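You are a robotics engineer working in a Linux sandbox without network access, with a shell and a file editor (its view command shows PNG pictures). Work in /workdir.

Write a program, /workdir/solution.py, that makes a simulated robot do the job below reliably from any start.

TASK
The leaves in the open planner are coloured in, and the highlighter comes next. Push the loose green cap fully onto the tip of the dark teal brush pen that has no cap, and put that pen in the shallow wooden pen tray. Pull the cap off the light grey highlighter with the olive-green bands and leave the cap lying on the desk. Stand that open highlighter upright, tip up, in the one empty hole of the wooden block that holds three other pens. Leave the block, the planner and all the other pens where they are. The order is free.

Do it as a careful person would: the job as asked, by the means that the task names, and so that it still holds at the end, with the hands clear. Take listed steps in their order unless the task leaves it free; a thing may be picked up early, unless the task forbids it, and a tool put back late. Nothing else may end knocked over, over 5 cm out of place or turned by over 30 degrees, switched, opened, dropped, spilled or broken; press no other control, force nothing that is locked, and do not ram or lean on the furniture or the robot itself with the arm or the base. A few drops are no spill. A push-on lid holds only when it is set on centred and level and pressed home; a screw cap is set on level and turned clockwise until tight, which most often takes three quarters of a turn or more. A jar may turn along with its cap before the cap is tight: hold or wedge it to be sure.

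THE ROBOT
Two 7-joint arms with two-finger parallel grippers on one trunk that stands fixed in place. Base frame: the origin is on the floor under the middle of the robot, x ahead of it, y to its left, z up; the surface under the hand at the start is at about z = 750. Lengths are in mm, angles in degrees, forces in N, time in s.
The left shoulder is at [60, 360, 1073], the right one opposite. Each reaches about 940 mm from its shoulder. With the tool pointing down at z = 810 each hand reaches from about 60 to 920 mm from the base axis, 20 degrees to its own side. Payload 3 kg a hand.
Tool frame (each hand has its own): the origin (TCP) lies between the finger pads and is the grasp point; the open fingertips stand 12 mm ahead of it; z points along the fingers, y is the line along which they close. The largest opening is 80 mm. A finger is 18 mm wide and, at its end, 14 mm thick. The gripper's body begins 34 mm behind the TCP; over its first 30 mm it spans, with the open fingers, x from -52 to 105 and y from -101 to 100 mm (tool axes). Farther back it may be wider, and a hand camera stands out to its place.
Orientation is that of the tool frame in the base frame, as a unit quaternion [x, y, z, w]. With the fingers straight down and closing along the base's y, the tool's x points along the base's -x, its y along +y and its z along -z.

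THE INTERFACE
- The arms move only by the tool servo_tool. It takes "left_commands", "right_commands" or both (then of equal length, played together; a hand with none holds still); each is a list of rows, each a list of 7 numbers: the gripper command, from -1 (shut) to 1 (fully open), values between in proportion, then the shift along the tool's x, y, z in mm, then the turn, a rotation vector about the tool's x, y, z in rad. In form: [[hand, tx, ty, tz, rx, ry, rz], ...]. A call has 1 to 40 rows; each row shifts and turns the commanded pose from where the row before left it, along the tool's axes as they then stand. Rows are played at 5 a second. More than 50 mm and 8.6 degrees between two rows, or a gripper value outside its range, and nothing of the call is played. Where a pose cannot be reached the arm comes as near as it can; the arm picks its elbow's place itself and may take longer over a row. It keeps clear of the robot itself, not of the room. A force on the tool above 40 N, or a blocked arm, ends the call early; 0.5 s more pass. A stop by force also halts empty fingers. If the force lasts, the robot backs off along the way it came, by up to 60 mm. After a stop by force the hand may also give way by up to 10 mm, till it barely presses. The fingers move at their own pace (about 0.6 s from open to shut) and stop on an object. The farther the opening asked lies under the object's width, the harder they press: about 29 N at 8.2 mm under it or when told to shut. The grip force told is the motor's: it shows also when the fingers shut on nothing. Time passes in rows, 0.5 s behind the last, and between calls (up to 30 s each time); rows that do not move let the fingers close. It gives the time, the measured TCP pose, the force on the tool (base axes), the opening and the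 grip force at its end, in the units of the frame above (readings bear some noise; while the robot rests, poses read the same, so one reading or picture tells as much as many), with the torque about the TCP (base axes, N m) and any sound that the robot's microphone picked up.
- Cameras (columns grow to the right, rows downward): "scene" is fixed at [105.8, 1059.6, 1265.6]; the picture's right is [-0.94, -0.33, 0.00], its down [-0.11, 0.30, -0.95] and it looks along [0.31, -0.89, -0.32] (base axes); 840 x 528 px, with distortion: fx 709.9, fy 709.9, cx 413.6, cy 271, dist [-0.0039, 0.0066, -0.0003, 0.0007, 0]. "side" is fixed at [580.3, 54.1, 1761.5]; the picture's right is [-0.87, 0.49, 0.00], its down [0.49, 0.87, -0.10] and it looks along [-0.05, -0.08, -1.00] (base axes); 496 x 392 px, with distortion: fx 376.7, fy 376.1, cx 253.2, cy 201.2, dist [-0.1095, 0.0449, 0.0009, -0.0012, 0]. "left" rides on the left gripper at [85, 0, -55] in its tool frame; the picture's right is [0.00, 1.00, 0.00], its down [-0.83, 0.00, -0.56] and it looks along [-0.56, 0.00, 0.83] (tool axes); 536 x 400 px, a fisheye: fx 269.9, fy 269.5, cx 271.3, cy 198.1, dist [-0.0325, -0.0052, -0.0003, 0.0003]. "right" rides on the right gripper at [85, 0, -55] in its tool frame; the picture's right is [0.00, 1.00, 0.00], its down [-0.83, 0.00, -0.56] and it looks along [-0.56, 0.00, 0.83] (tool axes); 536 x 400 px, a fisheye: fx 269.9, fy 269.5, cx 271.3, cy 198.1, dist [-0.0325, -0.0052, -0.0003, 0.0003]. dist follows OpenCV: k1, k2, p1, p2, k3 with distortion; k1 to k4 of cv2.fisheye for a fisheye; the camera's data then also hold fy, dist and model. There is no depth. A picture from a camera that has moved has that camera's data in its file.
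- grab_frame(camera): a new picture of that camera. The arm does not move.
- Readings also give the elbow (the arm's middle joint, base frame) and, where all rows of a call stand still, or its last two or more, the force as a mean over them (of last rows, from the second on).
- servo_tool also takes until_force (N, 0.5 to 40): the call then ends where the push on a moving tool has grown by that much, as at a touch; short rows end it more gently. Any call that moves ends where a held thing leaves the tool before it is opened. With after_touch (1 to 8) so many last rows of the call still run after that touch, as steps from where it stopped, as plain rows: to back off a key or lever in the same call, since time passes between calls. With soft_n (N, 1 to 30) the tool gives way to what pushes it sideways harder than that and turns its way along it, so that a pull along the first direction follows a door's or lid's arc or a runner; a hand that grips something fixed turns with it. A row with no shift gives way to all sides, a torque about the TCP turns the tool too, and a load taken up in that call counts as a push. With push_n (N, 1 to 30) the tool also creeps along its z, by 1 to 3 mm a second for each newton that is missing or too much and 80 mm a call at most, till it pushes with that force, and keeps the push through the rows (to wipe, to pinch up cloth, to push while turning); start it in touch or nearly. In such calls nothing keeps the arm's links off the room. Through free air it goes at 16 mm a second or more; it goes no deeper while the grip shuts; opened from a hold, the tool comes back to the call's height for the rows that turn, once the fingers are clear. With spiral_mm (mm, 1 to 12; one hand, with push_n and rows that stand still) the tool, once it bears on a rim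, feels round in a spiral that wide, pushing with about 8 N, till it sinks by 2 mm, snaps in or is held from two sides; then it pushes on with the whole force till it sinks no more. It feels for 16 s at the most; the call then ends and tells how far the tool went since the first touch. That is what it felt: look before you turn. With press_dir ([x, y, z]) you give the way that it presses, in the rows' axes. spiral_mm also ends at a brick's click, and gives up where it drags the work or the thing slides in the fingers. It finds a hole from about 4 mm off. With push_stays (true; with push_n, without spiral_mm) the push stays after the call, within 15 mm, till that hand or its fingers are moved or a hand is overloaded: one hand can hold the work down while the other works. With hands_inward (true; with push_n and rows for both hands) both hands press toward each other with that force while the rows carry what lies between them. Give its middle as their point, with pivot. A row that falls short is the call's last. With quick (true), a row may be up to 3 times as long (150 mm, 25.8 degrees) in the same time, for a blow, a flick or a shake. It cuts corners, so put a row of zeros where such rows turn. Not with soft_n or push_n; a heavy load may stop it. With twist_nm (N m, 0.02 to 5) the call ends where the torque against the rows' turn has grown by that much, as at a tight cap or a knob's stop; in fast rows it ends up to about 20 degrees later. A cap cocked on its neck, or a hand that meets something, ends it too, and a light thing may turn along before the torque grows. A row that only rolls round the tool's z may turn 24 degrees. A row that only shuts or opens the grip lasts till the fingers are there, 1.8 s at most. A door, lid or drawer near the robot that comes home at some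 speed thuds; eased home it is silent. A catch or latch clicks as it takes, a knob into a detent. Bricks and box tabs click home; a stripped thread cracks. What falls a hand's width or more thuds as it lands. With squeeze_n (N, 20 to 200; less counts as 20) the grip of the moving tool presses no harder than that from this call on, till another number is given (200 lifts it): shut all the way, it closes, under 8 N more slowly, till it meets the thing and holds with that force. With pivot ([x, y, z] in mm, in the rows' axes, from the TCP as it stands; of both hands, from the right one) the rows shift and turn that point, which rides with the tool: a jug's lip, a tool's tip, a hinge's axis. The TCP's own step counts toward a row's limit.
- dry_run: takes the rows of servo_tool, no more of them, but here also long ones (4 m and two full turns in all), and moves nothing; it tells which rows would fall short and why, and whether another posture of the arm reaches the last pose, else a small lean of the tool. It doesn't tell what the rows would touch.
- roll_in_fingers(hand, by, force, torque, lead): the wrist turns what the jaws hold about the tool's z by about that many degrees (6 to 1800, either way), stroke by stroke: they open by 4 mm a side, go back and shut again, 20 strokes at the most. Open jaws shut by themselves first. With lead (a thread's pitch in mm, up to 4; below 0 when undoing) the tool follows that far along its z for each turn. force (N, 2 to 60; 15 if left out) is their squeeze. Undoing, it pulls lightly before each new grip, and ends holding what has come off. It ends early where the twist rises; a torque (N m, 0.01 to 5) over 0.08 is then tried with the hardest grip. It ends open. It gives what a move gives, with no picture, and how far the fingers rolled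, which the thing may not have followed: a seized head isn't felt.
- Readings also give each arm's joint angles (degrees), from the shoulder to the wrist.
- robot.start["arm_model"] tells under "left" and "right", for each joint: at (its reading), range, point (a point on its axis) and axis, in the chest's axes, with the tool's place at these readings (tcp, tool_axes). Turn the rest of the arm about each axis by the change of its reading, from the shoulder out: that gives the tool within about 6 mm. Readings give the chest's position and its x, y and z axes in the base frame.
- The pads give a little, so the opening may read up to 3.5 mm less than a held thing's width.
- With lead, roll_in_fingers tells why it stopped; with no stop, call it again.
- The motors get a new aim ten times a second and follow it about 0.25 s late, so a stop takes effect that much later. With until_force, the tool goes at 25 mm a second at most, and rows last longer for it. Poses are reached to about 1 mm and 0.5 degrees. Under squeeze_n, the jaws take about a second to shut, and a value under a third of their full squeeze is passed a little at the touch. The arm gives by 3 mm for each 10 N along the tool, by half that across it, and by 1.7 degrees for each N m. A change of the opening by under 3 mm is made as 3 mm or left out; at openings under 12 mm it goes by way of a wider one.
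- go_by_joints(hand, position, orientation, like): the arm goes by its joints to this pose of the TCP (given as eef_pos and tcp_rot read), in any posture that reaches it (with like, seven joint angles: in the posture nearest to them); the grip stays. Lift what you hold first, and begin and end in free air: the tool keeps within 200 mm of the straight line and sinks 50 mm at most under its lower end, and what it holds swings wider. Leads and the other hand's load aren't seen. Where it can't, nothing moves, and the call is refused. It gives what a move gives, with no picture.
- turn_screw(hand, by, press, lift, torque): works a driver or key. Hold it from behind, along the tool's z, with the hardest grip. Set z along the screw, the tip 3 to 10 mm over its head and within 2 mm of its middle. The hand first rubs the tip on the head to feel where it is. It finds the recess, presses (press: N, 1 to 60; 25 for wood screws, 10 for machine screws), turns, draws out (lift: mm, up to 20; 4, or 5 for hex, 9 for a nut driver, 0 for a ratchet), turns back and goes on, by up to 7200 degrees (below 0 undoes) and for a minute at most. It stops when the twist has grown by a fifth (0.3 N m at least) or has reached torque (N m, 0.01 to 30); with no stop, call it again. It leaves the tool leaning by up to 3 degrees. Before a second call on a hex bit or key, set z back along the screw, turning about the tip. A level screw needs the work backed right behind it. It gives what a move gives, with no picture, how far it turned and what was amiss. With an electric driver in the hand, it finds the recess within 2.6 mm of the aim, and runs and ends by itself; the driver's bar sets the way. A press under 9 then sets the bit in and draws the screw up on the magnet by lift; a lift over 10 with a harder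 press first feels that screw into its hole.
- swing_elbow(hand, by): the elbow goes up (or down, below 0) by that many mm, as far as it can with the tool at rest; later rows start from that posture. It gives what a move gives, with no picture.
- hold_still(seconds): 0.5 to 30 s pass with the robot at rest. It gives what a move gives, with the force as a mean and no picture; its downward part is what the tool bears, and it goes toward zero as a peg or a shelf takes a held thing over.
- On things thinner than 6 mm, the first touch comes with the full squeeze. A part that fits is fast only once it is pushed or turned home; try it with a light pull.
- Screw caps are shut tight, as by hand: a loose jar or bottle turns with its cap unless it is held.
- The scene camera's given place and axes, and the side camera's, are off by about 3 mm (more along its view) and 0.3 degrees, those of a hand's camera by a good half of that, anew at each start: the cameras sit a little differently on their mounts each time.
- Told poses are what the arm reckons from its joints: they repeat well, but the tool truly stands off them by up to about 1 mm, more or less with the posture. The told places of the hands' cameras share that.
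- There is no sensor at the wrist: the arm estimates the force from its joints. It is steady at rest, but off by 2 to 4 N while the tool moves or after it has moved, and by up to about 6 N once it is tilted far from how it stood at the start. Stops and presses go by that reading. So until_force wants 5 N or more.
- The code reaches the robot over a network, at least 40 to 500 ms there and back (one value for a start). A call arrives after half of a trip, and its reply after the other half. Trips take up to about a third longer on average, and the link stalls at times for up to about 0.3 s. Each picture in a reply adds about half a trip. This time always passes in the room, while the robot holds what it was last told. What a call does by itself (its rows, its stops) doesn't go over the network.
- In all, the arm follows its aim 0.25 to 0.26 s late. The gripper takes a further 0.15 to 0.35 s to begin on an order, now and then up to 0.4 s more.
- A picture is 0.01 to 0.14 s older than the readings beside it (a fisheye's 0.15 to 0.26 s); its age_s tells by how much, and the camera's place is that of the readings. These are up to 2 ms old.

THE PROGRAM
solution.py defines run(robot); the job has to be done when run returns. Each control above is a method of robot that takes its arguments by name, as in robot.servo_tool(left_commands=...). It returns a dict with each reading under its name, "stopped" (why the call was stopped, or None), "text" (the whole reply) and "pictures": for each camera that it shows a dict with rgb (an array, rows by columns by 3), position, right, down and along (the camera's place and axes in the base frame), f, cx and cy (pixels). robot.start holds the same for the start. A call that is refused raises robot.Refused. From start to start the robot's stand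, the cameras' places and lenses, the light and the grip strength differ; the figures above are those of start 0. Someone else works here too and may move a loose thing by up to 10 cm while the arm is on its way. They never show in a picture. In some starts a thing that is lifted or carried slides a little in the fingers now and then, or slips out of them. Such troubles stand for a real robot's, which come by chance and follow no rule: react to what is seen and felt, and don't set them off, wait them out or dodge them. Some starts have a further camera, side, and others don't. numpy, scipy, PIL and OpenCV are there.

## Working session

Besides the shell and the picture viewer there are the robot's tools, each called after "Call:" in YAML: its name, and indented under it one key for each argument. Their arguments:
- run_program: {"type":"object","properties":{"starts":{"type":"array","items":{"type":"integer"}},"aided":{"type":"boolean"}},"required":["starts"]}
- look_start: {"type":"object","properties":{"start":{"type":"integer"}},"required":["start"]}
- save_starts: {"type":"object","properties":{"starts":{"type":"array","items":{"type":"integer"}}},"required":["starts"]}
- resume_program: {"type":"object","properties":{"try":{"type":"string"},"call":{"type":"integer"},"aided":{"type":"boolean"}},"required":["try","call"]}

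Start 0 reads:
time_s: 0.0
left_eef_pos: [497.9, 276.1, 1054.5]
left_tcp_rot: [0.0, 1.0, 0.0, 0.0]
left_force: [0.0, 0.0, 0.0]
left_moment: [0.0, 0.0, 0.0]
left_opening: 80.0
left_finger_force: 0.0
left_joint angles: [4.4, -16.5, 6.2, 139.0, 2.1, 57.4, 9.2]
left_elbow: [48.1, 352.0, 1399.0]
right_eef_pos: [565.9, -146.9, 999.1]
right_tcp_rot: [0.001, 1.0, 0.0, 0.0]
right_force: [0.0, 0.0, 0.0]
right_moment: [0.0, 0.0, 0.0]
right_opening: 80.0
right_finger_force: 0.1
right_joint angles: [17.9, 4.9, 5.0, 123.7, -0.5, 51.4, 23.3]
right_elbow: [161.0, -320.2, 1381.0]
chest position: [-0.1, -0.1, 1073.0]
chest axes: [[1.0, 0.0, 0.0], [0.0, 1.0, 0.0], [0.0, 0.0, 1.0]]
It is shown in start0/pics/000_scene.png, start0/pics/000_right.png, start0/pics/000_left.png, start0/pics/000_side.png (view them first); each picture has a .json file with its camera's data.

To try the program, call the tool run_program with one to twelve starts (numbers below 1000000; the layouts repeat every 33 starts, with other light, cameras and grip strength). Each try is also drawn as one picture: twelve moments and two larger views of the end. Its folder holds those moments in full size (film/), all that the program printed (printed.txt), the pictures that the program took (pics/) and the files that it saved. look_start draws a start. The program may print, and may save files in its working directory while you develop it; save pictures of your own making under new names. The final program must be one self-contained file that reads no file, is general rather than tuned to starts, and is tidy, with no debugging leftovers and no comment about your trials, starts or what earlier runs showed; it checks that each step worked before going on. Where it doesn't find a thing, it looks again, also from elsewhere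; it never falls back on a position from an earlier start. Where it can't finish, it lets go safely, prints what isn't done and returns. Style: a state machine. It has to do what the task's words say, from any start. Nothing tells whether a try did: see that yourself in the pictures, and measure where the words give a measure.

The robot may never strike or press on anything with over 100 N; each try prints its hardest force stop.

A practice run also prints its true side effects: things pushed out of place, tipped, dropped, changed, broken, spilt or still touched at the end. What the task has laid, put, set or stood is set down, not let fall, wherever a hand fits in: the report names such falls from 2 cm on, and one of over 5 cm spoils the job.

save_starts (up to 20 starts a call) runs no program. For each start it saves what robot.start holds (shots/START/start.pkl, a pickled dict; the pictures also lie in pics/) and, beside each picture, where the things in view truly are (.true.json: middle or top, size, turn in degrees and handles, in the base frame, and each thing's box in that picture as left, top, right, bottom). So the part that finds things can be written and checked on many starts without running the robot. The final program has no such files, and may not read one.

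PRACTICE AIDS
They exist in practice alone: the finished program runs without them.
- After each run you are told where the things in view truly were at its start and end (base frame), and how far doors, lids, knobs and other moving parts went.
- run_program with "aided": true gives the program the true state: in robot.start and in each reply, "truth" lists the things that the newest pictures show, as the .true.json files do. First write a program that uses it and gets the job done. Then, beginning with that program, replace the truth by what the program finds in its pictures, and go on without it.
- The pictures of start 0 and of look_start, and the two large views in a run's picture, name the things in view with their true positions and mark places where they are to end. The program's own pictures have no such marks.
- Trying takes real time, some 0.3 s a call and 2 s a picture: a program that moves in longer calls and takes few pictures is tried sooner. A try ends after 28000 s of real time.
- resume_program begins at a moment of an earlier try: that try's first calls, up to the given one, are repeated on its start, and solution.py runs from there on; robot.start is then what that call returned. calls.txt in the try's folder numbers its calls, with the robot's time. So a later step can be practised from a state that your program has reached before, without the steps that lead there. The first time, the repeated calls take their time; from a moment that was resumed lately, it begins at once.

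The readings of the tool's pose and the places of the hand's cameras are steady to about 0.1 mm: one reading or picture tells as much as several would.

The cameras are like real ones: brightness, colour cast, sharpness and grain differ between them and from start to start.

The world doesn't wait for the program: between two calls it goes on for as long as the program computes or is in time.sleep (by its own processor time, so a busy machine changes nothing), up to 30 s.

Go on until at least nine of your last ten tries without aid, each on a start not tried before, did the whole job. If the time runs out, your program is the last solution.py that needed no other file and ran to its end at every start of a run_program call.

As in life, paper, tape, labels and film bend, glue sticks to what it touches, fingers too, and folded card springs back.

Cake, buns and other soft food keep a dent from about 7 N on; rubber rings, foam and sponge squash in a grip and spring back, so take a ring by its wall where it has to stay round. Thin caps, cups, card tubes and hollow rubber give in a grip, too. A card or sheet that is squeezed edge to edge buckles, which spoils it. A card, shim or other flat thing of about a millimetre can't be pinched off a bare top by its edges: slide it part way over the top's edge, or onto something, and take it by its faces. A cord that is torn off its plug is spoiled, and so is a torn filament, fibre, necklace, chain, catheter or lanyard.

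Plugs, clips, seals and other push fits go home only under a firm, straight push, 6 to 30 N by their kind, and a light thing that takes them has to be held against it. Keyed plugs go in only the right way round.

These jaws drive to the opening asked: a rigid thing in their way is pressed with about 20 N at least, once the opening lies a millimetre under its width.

```bash
cd /workdir; ls -laR . | head -50; for f in start0/pics/*.json; do echo $f; cat $f; echo; done; nproc; free -g; python3 -c "import cv2, scipy, numpy, sys; print(cv2.__version__, scipy.__version__, numpy.__version__, sys.version)"; pip list 2>/dev/null
```

```text
.:
total 16
drwxr-xr-x  4 agent agent 4096 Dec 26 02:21 .
drwxr-xr-x 22 root  root  4096 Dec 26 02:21 ..
drwxr-xr-x  2 agent agent 4096 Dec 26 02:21 pics
drwxr-xr-x  3 agent agent 4096 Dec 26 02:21 start0

./pics:
total 8
drwxr-xr-x 2 agent agent 4096 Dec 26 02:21 .
drwxr-xr-x 4 agent agent 4096 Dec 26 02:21 ..

./start0:
total 12
drwxr-xr-x 3 agent agent 4096 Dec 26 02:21 .
drwxr-xr-x 4 agent agent 4096 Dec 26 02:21 ..
drwxr-xr-x 2 agent agent 4096 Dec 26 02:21 pics

./start0/pics:
total 1612
drwxr-xr-x 2 agent agent   4096 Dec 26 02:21 .
drwxr-xr-x 3 agent agent   4096 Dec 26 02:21 ..
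-rw-r--r-- 1 agent agent    270 Jan  1  1970 000_left.json
-rw-r--r-- 1 agent agent 335570 Jan  1  1970 000_left.png
-rw-r--r-- 1 agent agent    272 Jan  1  1970 000_right.json
-rw-r--r-- 1 agent agent 312816 Jan  1  1970 000_right.png
-rw-r--r-- 1 agent agent    275 Jan  1  1970 000_scene.json
-rw-r--r-- 1 agent agent 645283 Jan  1  1970 000_scene.png
-rw-r--r-- 1 agent agent    272 Jan  1  1970 000_side.json
-rw-r--r-- 1 agent agent 325659 Jan  1  1970 000_side.png
start0/pics/000_left.json
{"position": [413.2, 275.2, 1110.5], "right": [0.0001, 1.0, 0.0016], "down": [0.8259, -0.0009, 0.5638], "along": [0.5638, 0.0012, -0.8259], "f": 269.9, "cx": 271.3, "cy": 198.1, "fy": 269.5, "dist": [-0.0325, -0.0052, -0.0003, 0.0003], "model": "fisheye", "age_s": 0.24}
start0/pics/000_right.json
{"position": [481.0, -145.3, 1053.4], "right": [0.0012, 1.0, 0.0017], "down": [0.8254, -0.0019, 0.5645], "along": [0.5645, 0.0007, -0.8254], "f": 269.9, "cx": 271.3, "cy": 198.1, "fy": 269.5, "dist": [-0.0325, -0.0052, -0.0003, 0.0003], "model": "fisheye", "age_s": 0.233}
start0/pics/000_scene.json
{"position": [105.8, 1059.6, 1265.6], "right": [-0.9433, -0.332, 0.0], "down": [-0.1056, 0.2999, -0.9481], "along": [0.3147, -0.8943, -0.318], "f": 709.9, "cx": 413.6, "cy": 271.0, "fy": 709.9, "dist": [-0.0039, 0.0066, -0.0003, 0.0007, 0], "model": "radial", "age_s": 0.049}
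start0/pics/000_side.json
{"position": [580.3, 54.1, 1761.5], "right": [-0.8695, 0.494, 0.0], "down": [0.4917, 0.8655, -0.095], "along": [-0.0469, -0.0826, -0.9955], "f": 376.7, "cx": 253.2, "cy": 201.2, "fy": 376.1, "dist": [-0.1095, 0.0449, 0.0009, -0.0012, 0], "model": "radial", "age_s": 0.062}
2
               total        used        free      shared  buff/cache   available
Mem:               3           0           3           0           0           3
Swap:              0           0           0
4.12.0 1.16.1 2.3.5 3.13.15 (main, Aug  5 2026, 12:25:43) [GCC 15.3.0]
```

View /workdir/start0/pics/000_scene.png

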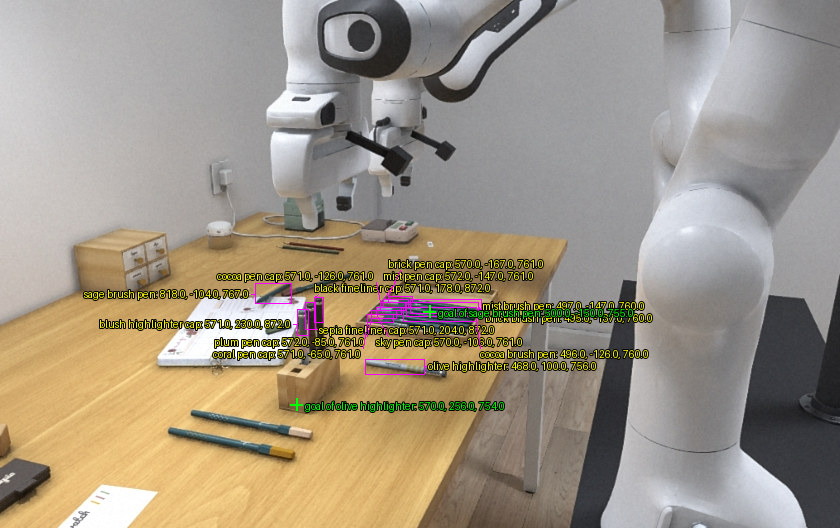

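View /workdir/start0/pics/000_right.png

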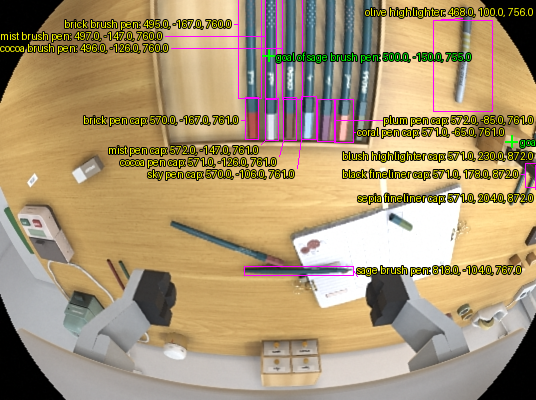

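View /workdir/start0/pics/000_left.png

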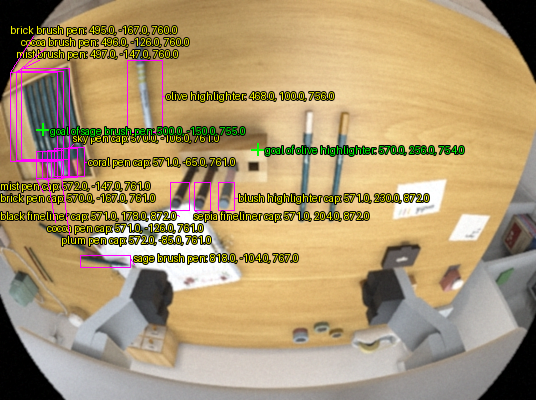

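View /workdir/start0/pics/000_side.png

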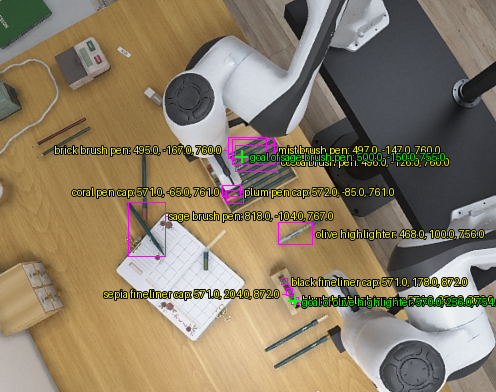

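Call:
save_starts:
  starts: [0,1,2,3,4,5,6,7,8,9,10,11,12,13,14,15,16,17,18,19]

```text
shots/0: start.pkl, pics/000_scene.true.json, pics/000_right.true.json, pics/000_left.true.json, pics/000_side.true.json
shots/1: start.pkl, pics/000_scene.true.json, pics/000_right.true.json, pics/000_left.true.json, pics/000_side.true.json
shots/2: start.pkl, pics/000_scene.true.json, pics/000_right.true.json, pics/000_left.true.json, pics/000_side.true.json
shots/3: start.pkl, pics/000_scene.true.json, pics/000_right.true.json, pics/000_left.true.json, pics/000_side.true.json
shots/4: start.pkl, pics/000_scene.true.json, pics/000_right.true.json, pics/000_left.true.json, pics/000_side.true.json
shots/5: start.pkl, pics/000_scene.true.json, pics/000_right.true.json, pics/000_left.true.json, pics/000_side.true.json
shots/6: start.pkl, pics/000_scene.true.json, pics/000_right.true.json, pics/000_left.true.json, pics/000_side.true.json
shots/7: start.pkl, pics/000_scene.true.json, pics/000_right.true.json, pics/000_left.true.json, pics/000_side.true.json
shots/8: start.pkl, pics/000_scene.true.json, pics/000_right.true.json, pics/000_left.true.json, pics/000_side.true.json
shots/9: start.pkl, pics/000_scene.true.json, pics/000_right.true.json, pics/000_left.true.json, pics/000_side.true.json
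shots/10: start.pkl, pics/000_scene.true.json, pics/000_right.true.json, pics/000_left.true.json, pics/000_side.true.json
shots/11: start.pkl, pics/000_scene.true.json, pics/000_right.true.json, pics/000_left.true.json, pics/000_side.true.json
shots/12: start.pkl, pics/000_scene.true.json, pics/000_right.true.json, pics/000_left.true.json, pics/000_side.true.json
shots/13: start.pkl, pics/000_scene.true.json, pics/000_right.true.json, pics/000_left.true.json, pics/000_side.true.json
shots/14: start.pkl, pics/000_scene.true.json, pics/000_right.true.json, pics/000_left.true.json, pics/000_side.true.json
shots/15: start.pkl, pics/000_scene.true.json, pics/000_right.true.json, pics/000_left.true.json, pics/000_side.true.json
shots/16: start.pkl, pics/000_scene.true.json, pics/000_right.true.json, pics/000_left.true.json, pics/000_side.true.json
shots/17: start.pkl, pics/000_scene.true.json, pics/000_right.true.json, pics/000_left.true.json, pics/000_side.true.json
shots/18: start.pkl, pics/000_scene.true.json, pics/000_right.true.json, pics/000_left.true.json, pics/000_side.true.json
shots/19: start.pkl, pics/000_scene.true.json, pics/000_right.true.json, pics/000_left.true.json, pics/000_side.true.json
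```

```bash
cd /workdir; ls -R shots/0 shots/1 | head -50; for c in scene right left side; do echo == $c; cat shots/0/pics/000_$c.true.json; echo; done; python3 -c "
import pickle
d=pickle.load(open('shots/0/start.pkl','rb'))
for k,v in d.items():
    if k=='pictures':
        for c,p in v.items(): print(c,{a:(b if a!='rgb' else b.shape) for a,b in p.items()})
    else: print(k,repr(v))
"
```

```text
shots/0:
pics
start.pkl

shots/0/pics:
000_left.json
000_left.png
000_left.true.json
000_right.json
000_right.png
000_right.true.json
000_scene.json
000_scene.png
000_scene.true.json
000_side.json
000_side.png
000_side.true.json

shots/1:
pics
start.pkl

shots/1/pics:
000_left.json
000_left.png
000_left.true.json
000_right.json
000_right.png
000_right.true.json
000_scene.json
000_scene.png
000_scene.true.json
000_side.json
000_side.png
000_side.true.json
== scene
{"time_s": 0.0, "things": [{"name": "sage brush pen", "centre": [818.0, -104.0, 767.0], "size": [10.0, 10.0, 179.0], "yaw": 13.0, "tilt": 82, "foot_top_z": [747.0, 787.0], "box": [255, 283, 291, 303]}, {"name": "pen tray", "top": [500.0, -150.0, 755.0], "size": [240.0, 198.0], "yaw": -90.0}, {"name": "olive highlighter", "centre": [468.0, 100.0, 756.0], "size": [11.0, 11.0, 124.0], "yaw": -90.0, "tilt": 90, "foot_top_z": [750.0, 761.0], "box": [365, 359, 424, 374]}, {"name": "marker stand's hole", "top": [570.0, 256.0, 754.0], "size": [14.0, 14.0], "yaw": 90.0}, {"name": "blush highlighter cap", "centre": [571.0, 230.0, 872.0], "size": [14.0, 11.0, 36.0], "yaw": -180.0, "tilt": 0, "foot_top_z": [854.0, 890.0], "box": [297, 309, 308, 335]}, {"name": "sepia fineliner cap", "centre": [571.0, 204.0, 872.0], "size": [14.0, 11.0, 36.0], "yaw": -180.0, "tilt": 0, "foot_top_z": [854.0, 890.0], "box": [305, 302, 315, 329]},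 {"name": "black fineliner cap", "centre": [571.0, 178.0, 872.0], "size": [14.0, 11.0, 36.0], "yaw": -180.0, "tilt": 0, "foot_top_z": [854.0, 890.0], "box": [314, 297, 323, 322]}, {"name": "mist pen cap", "centre": [572.0, -147.0, 761.0], "size": [14.0, 12.0, 48.0], "yaw": -90.0, "tilt": 90, "foot_top_z": [755.0, 767.0], "box": [383, 299, 408, 307]}, {"name": "brick pen cap", "centre": [570.0, -167.0, 761.0], "size": [14.0, 12.0, 48.0], "yaw": -90.0, "tilt": 90, "foot_top_z": [755.0, 767.0], "box": [388, 296, 412, 302]}, {"name": "cocoa pen cap", "centre": [571.0, -126.0, 761.0], "size": [14.0, 12.0, 48.0], "yaw": -90.0, "tilt": 90, "foot_top_z": [755.0, 767.0], "box": [380, 302, 405, 310]}, {"name": "sky pen cap", "centre": [570.0, -106.0, 761.0], "size": [14.0, 12.0, 48.0], "yaw": -90.0, "tilt": 90, "foot_top_z": [755.0, 767.0], "box": [376, 307, 401, 314]}, {"name": "plum pen cap", "centre": [572.0, -85.0, 761.0], "size": [14.0, 12.0, 48.0], "yaw": -90.0, "tilt": 90, "foot_top_z": [755.0, 767.0], "box": [371, 310, 396, 318]}, {"name": "mist brush pen", "centre": [497.0, -147.0, 760.0], "size": [10.0, 10.0, 179.0], "yaw": -90.0, "tilt": 90, "foot_top_z": [755.0, 766.0], "box": [406, 302, 478, 316]}, {"name": "coral pen cap", "centre": [571.0, -65.0, 761.0], "size": [14.0, 12.0, 48.0], "yaw": -90.0, "tilt": 90, "foot_top_z": [755.0, 767.0], "box": [367, 314, 393, 322]}, {"name": "cocoa brush pen", "centre": [496.0, -126.0, 760.0], "size": [10.0, 10.0, 179.0], "yaw": -90.0, "tilt": 90, "foot_top_z": [755.0, 766.0], "box": [403, 307, 476, 321]}, {"name": "brick brush pen", "centre": [495.0, -167.0, 760.0], "size": [10.0, 10.0, 179.0], "yaw": -90.0, "tilt": 90, "foot_top_z": [755.0, 766.0], "box": [410, 299, 481, 313]}]}
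== right
{"time_s": 0.0, "things": [{"name": "sage brush pen", "centre": [818.0, -104.0, 767.0], "size": [10.0, 10.0, 179.0], "yaw": 13.0, "tilt": 82, "foot_top_z": [747.0, 787.0], "box": [244, 266, 353, 275]}, {"name": "pen tray", "top": [500.0, -150.0, 755.0], "size": [240.0, 198.0], "yaw": -90.0}, {"name": "olive highlighter", "centre": [468.0, 100.0, 756.0], "size": [11.0, 11.0, 124.0], "yaw": -90.0, "tilt": 90, "foot_top_z": [750.0, 761.0], "box": [433, 20, 492, 111]}, {"name": "marker stand's hole", "top": [570.0, 256.0, 754.0], "size": [14.0, 14.0], "yaw": 90.0}, {"name": "blush highlighter cap", "centre": [571.0, 230.0, 872.0], "size": [14.0, 11.0, 36.0], "yaw": -180.0, "tilt": 0, "foot_top_z": [854.0, 890.0], "box": [542, 166, 561, 188]}, {"name": "sepia fineliner cap", "centre": [571.0, 204.0, 872.0], "size": [14.0, 11.0, 36.0], "yaw": -180.0, "tilt": 0, "foot_top_z": [854.0, 890.0], "box": [535, 165, 554, 187]}, {"name": "black fineliner cap", "centre": [571.0, 178.0, 872.0], "size": [14.0, 11.0, 36.0], "yaw": -180.0, "tilt": 0, "foot_top_z": [854.0, 890.0], "box": [525, 163, 547, 187]}, {"name": "mist pen cap", "centre": [572.0, -147.0, 761.0], "size": [14.0, 12.0, 48.0], "yaw": -90.0, "tilt": 90, "foot_top_z": [755.0, 767.0], "box": [265, 98, 278, 140]}, {"name": "brick pen cap", "centre": [570.0, -167.0, 761.0], "size": [14.0, 12.0, 48.0], "yaw": -90.0, "tilt": 90, "foot_top_z": [755.0, 767.0], "box": [245, 97, 258, 139]}, {"name": "cocoa pen cap", "centre": [571.0, -126.0, 761.0], "size": [14.0, 12.0, 48.0], "yaw": -90.0, "tilt": 90, "foot_top_z": [755.0, 767.0], "box": [283, 97, 296, 140]}, {"name": "sky pen cap", "centre": [570.0, -106.0, 761.0], "size": [14.0, 12.0, 48.0], "yaw": -90.0, "tilt": 90, "foot_top_z": [755.0, 767.0], "box": [301, 96, 316, 139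]}, {"name": "plum pen cap", "centre": [572.0, -85.0, 761.0], "size": [14.0, 12.0, 48.0], "yaw": -90.0, "tilt": 90, "foot_top_z": [755.0, 767.0], "box": [317, 99, 335, 141]}, {"name": "mist brush pen", "centre": [497.0, -147.0, 760.0], "size": [10.0, 10.0, 179.0], "yaw": -90.0, "tilt": 90, "foot_top_z": [755.0, 766.0], "box": [265, -25, 276, 99]}, {"name": "coral pen cap", "centre": [571.0, -65.0, 761.0], "size": [14.0, 12.0, 48.0], "yaw": -90.0, "tilt": 90, "foot_top_z": [755.0, 767.0], "box": [334, 99, 353, 142]}, {"name": "cocoa brush pen", "centre": [496.0, -126.0, 760.0], "size": [10.0, 10.0, 179.0], "yaw": -90.0, "tilt": 90, "foot_top_z": [755.0, 766.0], "box": [282, -26, 302, 99]}, {"name": "brick brush pen", "centre": [495.0, -167.0, 760.0], "size": [10.0, 10.0, 179.0], "yaw": -90.0, "tilt": 90, "foot_top_z": [755.0, 766.0], "box": [238, -27, 261, 98]}]}
== left
{"time_s": 0.0, "things": [{"name": "sage brush pen", "centre": [818.0, -104.0, 767.0], "size": [10.0, 10.0, 179.0], "yaw": 13.0, "tilt": 82, "foot_top_z": [747.0, 787.0], "box": [80, 255, 130, 267]}, {"name": "pen tray", "top": [500.0, -150.0, 755.0], "size": [240.0, 198.0], "yaw": -90.0}, {"name": "olive highlighter", "centre": [468.0, 100.0, 756.0], "size": [11.0, 11.0, 124.0], "yaw": -90.0, "tilt": 90, "foot_top_z": [750.0, 761.0], "box": [127, 60, 162, 132]}, {"name": "marker stand's hole", "top": [570.0, 256.0, 754.0], "size": [14.0, 14.0], "yaw": 90.0}, {"name": "blush highlighter cap", "centre": [571.0, 230.0, 872.0], "size": [14.0, 11.0, 36.0], "yaw": -180.0, "tilt": 0, "foot_top_z": [854.0, 890.0], "box": [218, 182, 234, 210]}, {"name": "sepia fineliner cap", "centre": [571.0, 204.0, 872.0], "size": [14.0, 11.0, 36.0], "yaw": -180.0, "tilt": 0, "foot_top_z": [854.0, 890.0], "box": [194, 182, 210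, 210]}, {"name": "black fineliner cap", "centre": [571.0, 178.0, 872.0], "size": [14.0, 11.0, 36.0], "yaw": -180.0, "tilt": 0, "foot_top_z": [854.0, 890.0], "box": [170, 182, 189, 210]}, {"name": "mist pen cap", "centre": [572.0, -147.0, 761.0], "size": [14.0, 12.0, 48.0], "yaw": -90.0, "tilt": 90, "foot_top_z": [755.0, 767.0], "box": [42, 151, 57, 178]}, {"name": "brick pen cap", "centre": [570.0, -167.0, 761.0], "size": [14.0, 12.0, 48.0], "yaw": -90.0, "tilt": 90, "foot_top_z": [755.0, 767.0], "box": [36, 151, 51, 178]}, {"name": "cocoa pen cap", "centre": [571.0, -126.0, 761.0], "size": [14.0, 12.0, 48.0], "yaw": -90.0, "tilt": 90, "foot_top_z": [755.0, 767.0], "box": [47, 150, 63, 178]}, {"name": "sky pen cap", "centre": [570.0, -106.0, 761.0], "size": [14.0, 12.0, 48.0], "yaw": -90.0, "tilt": 90, "foot_top_z": [755.0, 767.0], "box": [54, 148, 69, 176]}, {"name": "plum pen cap", "centre": [572.0, -85.0, 761.0], "size": [14.0, 12.0, 48.0], "yaw": -90.0, "tilt": 90, "foot_top_z": [755.0, 767.0], "box": [61, 148, 77, 177]}, {"name": "mist brush pen", "centre": [497.0, -147.0, 760.0], "size": [10.0, 10.0, 179.0], "yaw": -90.0, "tilt": 90, "foot_top_z": [755.0, 766.0], "box": [16, 71, 63, 160]}, {"name": "coral pen cap", "centre": [571.0, -65.0, 761.0], "size": [14.0, 12.0, 48.0], "yaw": -90.0, "tilt": 90, "foot_top_z": [755.0, 767.0], "box": [68, 147, 84, 176]}, {"name": "cocoa brush pen", "centre": [496.0, -126.0, 760.0], "size": [10.0, 10.0, 179.0], "yaw": -90.0, "tilt": 90, "foot_top_z": [755.0, 766.0], "box": [21, 68, 69, 159]}, {"name": "brick brush pen", "centre": [495.0, -167.0, 760.0], "size": [10.0, 10.0, 179.0], "yaw": -90.0, "tilt": 90, "foot_top_z": [755.0, 766.0], "box": [10, 72, 57, 161]}]}
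== side
{"time_s": 0.0, "things": [{"name": "sage brush pen", "centre": [818.0, -104.0, 767.0], "size": [10.0, 10.0, 179.0], "yaw": 13.0, "tilt": 82, "foot_top_z": [747.0, 787.0], "box": [128, 202, 165, 256]}, {"name": "pen tray", "top": [500.0, -150.0, 755.0], "size": [240.0, 198.0], "yaw": -90.0}, {"name": "olive highlighter", "centre": [468.0, 100.0, 756.0], "size": [11.0, 11.0, 124.0], "yaw": -90.0, "tilt": 90, "foot_top_z": [750.0, 761.0], "box": [278, 222, 312, 244]}, {"name": "marker stand's hole", "top": [570.0, 256.0, 754.0], "size": [14.0, 14.0], "yaw": 90.0}, {"name": "blush highlighter cap", "centre": [571.0, 230.0, 872.0], "size": [14.0, 11.0, 36.0], "yaw": -180.0, "tilt": 0, "foot_top_z": [854.0, 890.0], "box": [291, 297, 298, 304]}, {"name": "sepia fineliner cap", "centre": [571.0, 204.0, 872.0], "size": [14.0, 11.0, 36.0], "yaw": -180.0, "tilt": 0, "foot_top_z": [854.0, 890.0], "box": [286, 288, 292, 295]}, {"name": "black fineliner cap", "centre": [571.0, 178.0, 872.0], "size": [14.0, 11.0, 36.0], "yaw": -180.0, "tilt": 0, "foot_top_z": [854.0, 890.0], "box": [281, 278, 287, 284]}, {"name": "mist pen cap", "centre": [572.0, -147.0, 761.0], "size": [14.0, 12.0, 48.0], "yaw": -90.0, "tilt": 90, "foot_top_z": [755.0, 767.0]}, {"name": "brick pen cap", "centre": [570.0, -167.0, 761.0], "size": [14.0, 12.0, 48.0], "yaw": -90.0, "tilt": 90, "foot_top_z": [755.0, 767.0]}, {"name": "cocoa pen cap", "centre": [571.0, -126.0, 761.0], "size": [14.0, 12.0, 48.0], "yaw": -90.0, "tilt": 90, "foot_top_z": [755.0, 767.0]}, {"name": "sky pen cap", "centre": [570.0, -106.0, 761.0], "size": [14.0, 12.0, 48.0], "yaw": -90.0, "tilt": 90, "foot_top_z": [755.0, 767.0]}, {"name": "plum pen cap", "centre": [572.0, -85.0, 761.0], "size": [14.0, 12.0, 48.0], "yaw": -90.0, "tilt":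 90, "foot_top_z": [755.0, 767.0], "box": [222, 185, 240, 196]}, {"name": "mist brush pen", "centre": [497.0, -147.0, 760.0], "size": [10.0, 10.0, 179.0], "yaw": -90.0, "tilt": 90, "foot_top_z": [755.0, 766.0], "box": [232, 139, 274, 164]}, {"name": "coral pen cap", "centre": [571.0, -65.0, 761.0], "size": [14.0, 12.0, 48.0], "yaw": -90.0, "tilt": 90, "foot_top_z": [755.0, 767.0], "box": [226, 190, 243, 203]}, {"name": "cocoa brush pen", "centre": [496.0, -126.0, 760.0], "size": [10.0, 10.0, 179.0], "yaw": -90.0, "tilt": 90, "foot_top_z": [755.0, 766.0], "box": [235, 145, 277, 171]}, {"name": "brick brush pen", "centre": [495.0, -167.0, 760.0], "size": [10.0, 10.0, 179.0], "yaw": -90.0, "tilt": 90, "foot_top_z": [755.0, 766.0], "box": [228, 137, 266, 158]}]}
stopped None
text 'time_s: 0.0\nleft_eef_pos: [497.9, 276.1, 1054.5]\nleft_tcp_rot: [0.0, 1.0, 0.0, 0.0]\nleft_force: [0.0, 0.0, 0.0]\nleft_moment: [0.0, 0.0, 0.0]\nleft_opening: 80.0\nleft_finger_force: 0.0\nleft_joint angles: [4.4, -16.5, 6.2, 139.0, 2.1, 57.4, 9.2]\nleft_elbow: [48.1, 352.0, 1399.0]\nright_eef_pos: [565.9, -146.9, 999.1]\nright_tcp_rot: [0.001, 1.0, 0.0, 0.0]\nright_force: [0.0, 0.0, 0.0]\nright_moment: [0.0, 0.0, 0.0]\nright_opening: 80.0\nright_finger_force: 0.1\nright_joint angles: [17.9, 4.9, 5.0, 123.7, -0.5, 51.4, 23.3]\nright_elbow: [161.0, -320.2, 1381.0]\nchest position: [-0.1, -0.1, 1073.0]\nchest axes: [[1.0, 0.0, 0.0], [0.0, 1.0, 0.0], [0.0, 0.0, 1.0]]'
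time_s 0.0
left_eef_pos [497.9, 276.1, 1054.5]
left_tcp_rot [0.0, 1.0, 0.0, 0.0]
left_force [0.0, 0.0, 0.0]
left_moment [0.0, 0.0, 0.0]
left_opening 80.0
left_finger_force 0.0
left_joint angles [4.4, -16.5, 6.2, 139.0, 2.1, 57.4, 9.2]
left_elbow [48.1, 352.0, 1399.0]
right_eef_pos [565.9, -146.9, 999.1]
right_tcp_rot [0.001, 1.0, 0.0, 0.0]
right_force [0.0, 0.0, 0.0]
right_moment [0.0, 0.0, 0.0]
right_opening 80.0
right_finger_force 0.1
right_joint angles [17.9, 4.9, 5.0, 123.7, -0.5, 51.4, 23.3]
right_elbow [161.0, -320.2, 1381.0]
chest position [-0.1, -0.1, 1073.0]
chest axes [[1.0, 0.0, 0.0], [0.0, 1.0, 0.0], [0.0, 0.0, 1.0]]
scene {'position': array([ 105.8, 1059.6, 1265.6]), 'right': array([-0.9433, -0.332 ,  0.    ]), 'down': array([-0.1056,  0.2999, -0.9481]), 'along': array([ 0.3147, -0.8943, -0.318 ]), 'f': 709.9, 'cx': 413.6, 'cy': 271.0, 'fy': 709.9, 'dist': array([-0.0039,  0.0066, -0.0003,  0.0007,  0.    ]), 'model': 'radial', 'age_s': 0.049, 'rgb': (528, 840, 3)}
right {'position': array([ 481. , -145.3, 1053.4]), 'right': array([0.0012, 1.    , 0.0017]), 'down': array([ 0.8254, -0.0019,  0.5645]), 'along': array([ 5.645e-01,  7.000e-04, -8.254e-01]), 'f': 269.9, 'cx': 271.3, 'cy': 198.1, 'fy': 269.5, 'dist': array([-0.0325, -0.0052, -0.0003,  0.0003]), 'model': 'fisheye', 'age_s': 0.233, 'rgb': (400, 536, 3)}
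left {'position': array([ 413.2,  275.2, 1110.5]), 'right': array([1.0e-04, 1.0e+00, 1.6e-03]), 'down': array([ 0.8259, -0.0009,  0.5638]), 'along': array([ 0.5638,  0.0012, -0.8259]), 'f': 269.9, 'cx': 271.3, 'cy': 198.1, 'fy': 269.5, 'dist': array([-0.0325, -0.0052, -0.0003,  0.0003]), 'model': 'fisheye', 'age_s': 0.24, 'rgb': (400, 536, 3)}
side {'position': array([ 580.3,   54.1, 1761.5]), 'right': array([-0.8695,  0.494 ,  0.    ]), 'down': array([ 0.4917,  0.8655, -0.095 ]), 'along': array([-0.0469, -0.0826, -0.9955]), 'f': 376.7, 'cx': 253.2, 'cy': 201.2, 'fy': 376.1, 'dist': array([-0.1095,  0.0449,  0.0009, -0.0012,  0.    ]), 'model': 'radial', 'age_s': 0.062, 'rgb': (392, 496, 3)}
arm_model {'left': {'at': [4.36, -16.46, 6.23, 139.04, 2.08, 57.35, 9.2], 'range': [[-164.0, 164.0], [-99.0, 99.0], [-164.0, 164.0], [6.0, 174.0], [-164.0, 164.0], [-33.0, 179.0], [-209.0, 119.0]], 'point': [[60.0, 360.0, 0.0], [60.0, 360.0, 0.0], [-29.3, 366.8, 303.1], [48.5, 351.9, 326.3], [411.0, 290.0, 188.5], [411.0, 290.0, 188.5], [497.9, 276.0, 81.5]], 'axis': [[0.0, 0.0, -1.0], [0.0761, 0.9971, 0.0], [0.2825, -0.0215, -0.959], [0.1794, 0.9833, 0.0308], [-0.8311, 0.1348, 0.5395], [0.1602, 0.9871, 0.0002], [0.0, -0.0002, 1.0]], 'slides': [False, False, False, False, False, False, False], 'tcp': [497.9, 276.0, -18.5], 'tool_axes': [[-1.0, 0.0004, 0.0], [0.0004, 1.0, 0.0002], [0.0, 0.0002, -1.0]]}, 'right': {'at': [17.92, 4.91, 4.99, 123.68, -0.54, 51.38, 23.31], 'range': [[-164.0, 164.0], [-99.0, 99.0], [-164.0, 164.0], [6.0, 174.0], [-164.0, 164.0], [-33.0, 179.0], [-209.0, 119.0]], 'point': [[60.0, -360.0, 0.0], [60.0, -360.0, 0.0], [85.7, -351.7, 314.8], [161.5, -319.7, 307.8], [484.9, -181.7, 132.9], [484.9, -181.7, 132.9], [565.9, -146.9, 26.0]], 'axis': [[0.0, 0.0, 1.0], [-0.3077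, 0.9515, 0.0], [0.0815, 0.0263, 0.9963], [-0.3889, 0.9212, 0.0074], [0.7185, 0.3084, -0.6235], [-0.3943, 0.919, 0.0001], [0.0007, 0.0004, -1.0]], 'slides': [False, False, False, False, False, False, False], 'tcp': [565.9, -146.9, -74.0], 'tool_axes': [[-1.0, 0.0015, -0.0007], [0.0015, 1.0, 0.0004], [0.0007, 0.0004, -1.0]]}}
```

Call:
save_starts:
  starts: [20,21,22,23,24,25,26,27,28,29,30,31,32,33,34,35,36,37,38,39]

```text
shots/20: start.pkl, pics/000_scene.true.json, pics/000_right.true.json, pics/000_left.true.json, pics/000_side.true.json
shots/21: start.pkl, pics/000_scene.true.json, pics/000_right.true.json, pics/000_left.true.json, pics/000_side.true.json
shots/22: start.pkl, pics/000_scene.true.json, pics/000_right.true.json, pics/000_left.true.json, pics/000_side.true.json
shots/23: start.pkl, pics/000_scene.true.json, pics/000_right.true.json, pics/000_left.true.json, pics/000_side.true.json
shots/24: start.pkl, pics/000_scene.true.json, pics/000_right.true.json, pics/000_left.true.json, pics/000_side.true.json
shots/25: start.pkl, pics/000_scene.true.json, pics/000_right.true.json, pics/000_left.true.json, pics/000_side.true.json
shots/26: start.pkl, pics/000_scene.true.json, pics/000_right.true.json, pics/000_left.true.json, pics/000_side.true.json
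shots/27: start.pkl, pics/000_scene.true.json, pics/000_right.true.json, pics/000_left.true.json, pics/000_side.true.json
shots/28: start.pkl, pics/000_scene.true.json, pics/000_right.true.json, pics/000_left.true.json, pics/000_side.true.json
shots/29: start.pkl, pics/000_scene.true.json, pics/000_right.true.json, pics/000_left.true.json, pics/000_side.true.json
shots/30: start.pkl, pics/000_scene.true.json, pics/000_right.true.json, pics/000_left.true.json, pics/000_side.true.json
shots/31: start.pkl, pics/000_scene.true.json, pics/000_right.true.json, pics/000_left.true.json, pics/000_side.true.json
shots/32: start.pkl, pics/000_scene.true.json, pics/000_right.true.json, pics/000_left.true.json, pics/000_side.true.json
shots/33: start.pkl, pics/000_scene.true.json, pics/000_right.true.json, pics/000_left.true.json, pics/000_side.true.json
shots/34: start.pkl, pics/000_scene.true.json, pics/000_right.true.json, pics/000_left.true.json, pics/000_side.true.json
shots/35: start.pkl, pics/000_scene.true.json, pics/000_right.true.json, pics/000_left.true.json, pics/000_side.true.json
shots/36: start.pkl, pics/000_scene.true.json, pics/000_right.true.json, pics/000_left.true.json, pics/000_side.true.json
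shots/37: start.pkl, pics/000_scene.true.json, pics/000_right.true.json, pics/000_left.true.json, pics/000_side.true.json
shots/38: start.pkl, pics/000_scene.true.json, pics/000_right.true.json, pics/000_left.true.json, pics/000_side.true.json
shots/39: start.pkl, pics/000_scene.true.json, pics/000_right.true.json, pics/000_left.true.json, pics/000_side.true.json
```

```bash
cd /workdir; mkdir -p dev view; cat > dev/sheet.py <<'E'
import sys,pickle,cv2,numpy as np
cam=sys.argv[1]; ids=[int(a) for a in sys.argv[3:]]; cols=int(sys.argv[2])
ims=[]
for i in ids:
    d=pickle.load(open(f'shots/{i}/start.pkl','rb'))
    if cam not in d['pictures']: continue
    im=d['pictures'][cam]['rgb'][:,:,::-1].copy()
    cv2.putText(im,str(i),(5,25),0,0.8,(0,0,255),2)
    ims.append(im)
H=max(i.shape[0] for i in ims);W=max(i.shape[1] for i in ims)
rows=(len(ims)+cols-1)//cols
S=np.zeros((rows*H,cols*W,3),np.uint8)
for k,im in enumerate(ims):
    r,c=divmod(k,cols);S[r*H:r*H+im.shape[0],c*W:c*W+im.shape[1]]=im
cv2.imwrite(f'view/sheet_{cam}.png',S)
E
python3 dev/sheet.py side 4 0 1 2 3 4 5 6 7 8 9 10 11; python3 dev/sheet.py scene 2 0 1 2 3 4 5; python3 dev/sheet.py right 3 0 1 2 3 4 5 6 7 8
```

```text
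(no output)
```

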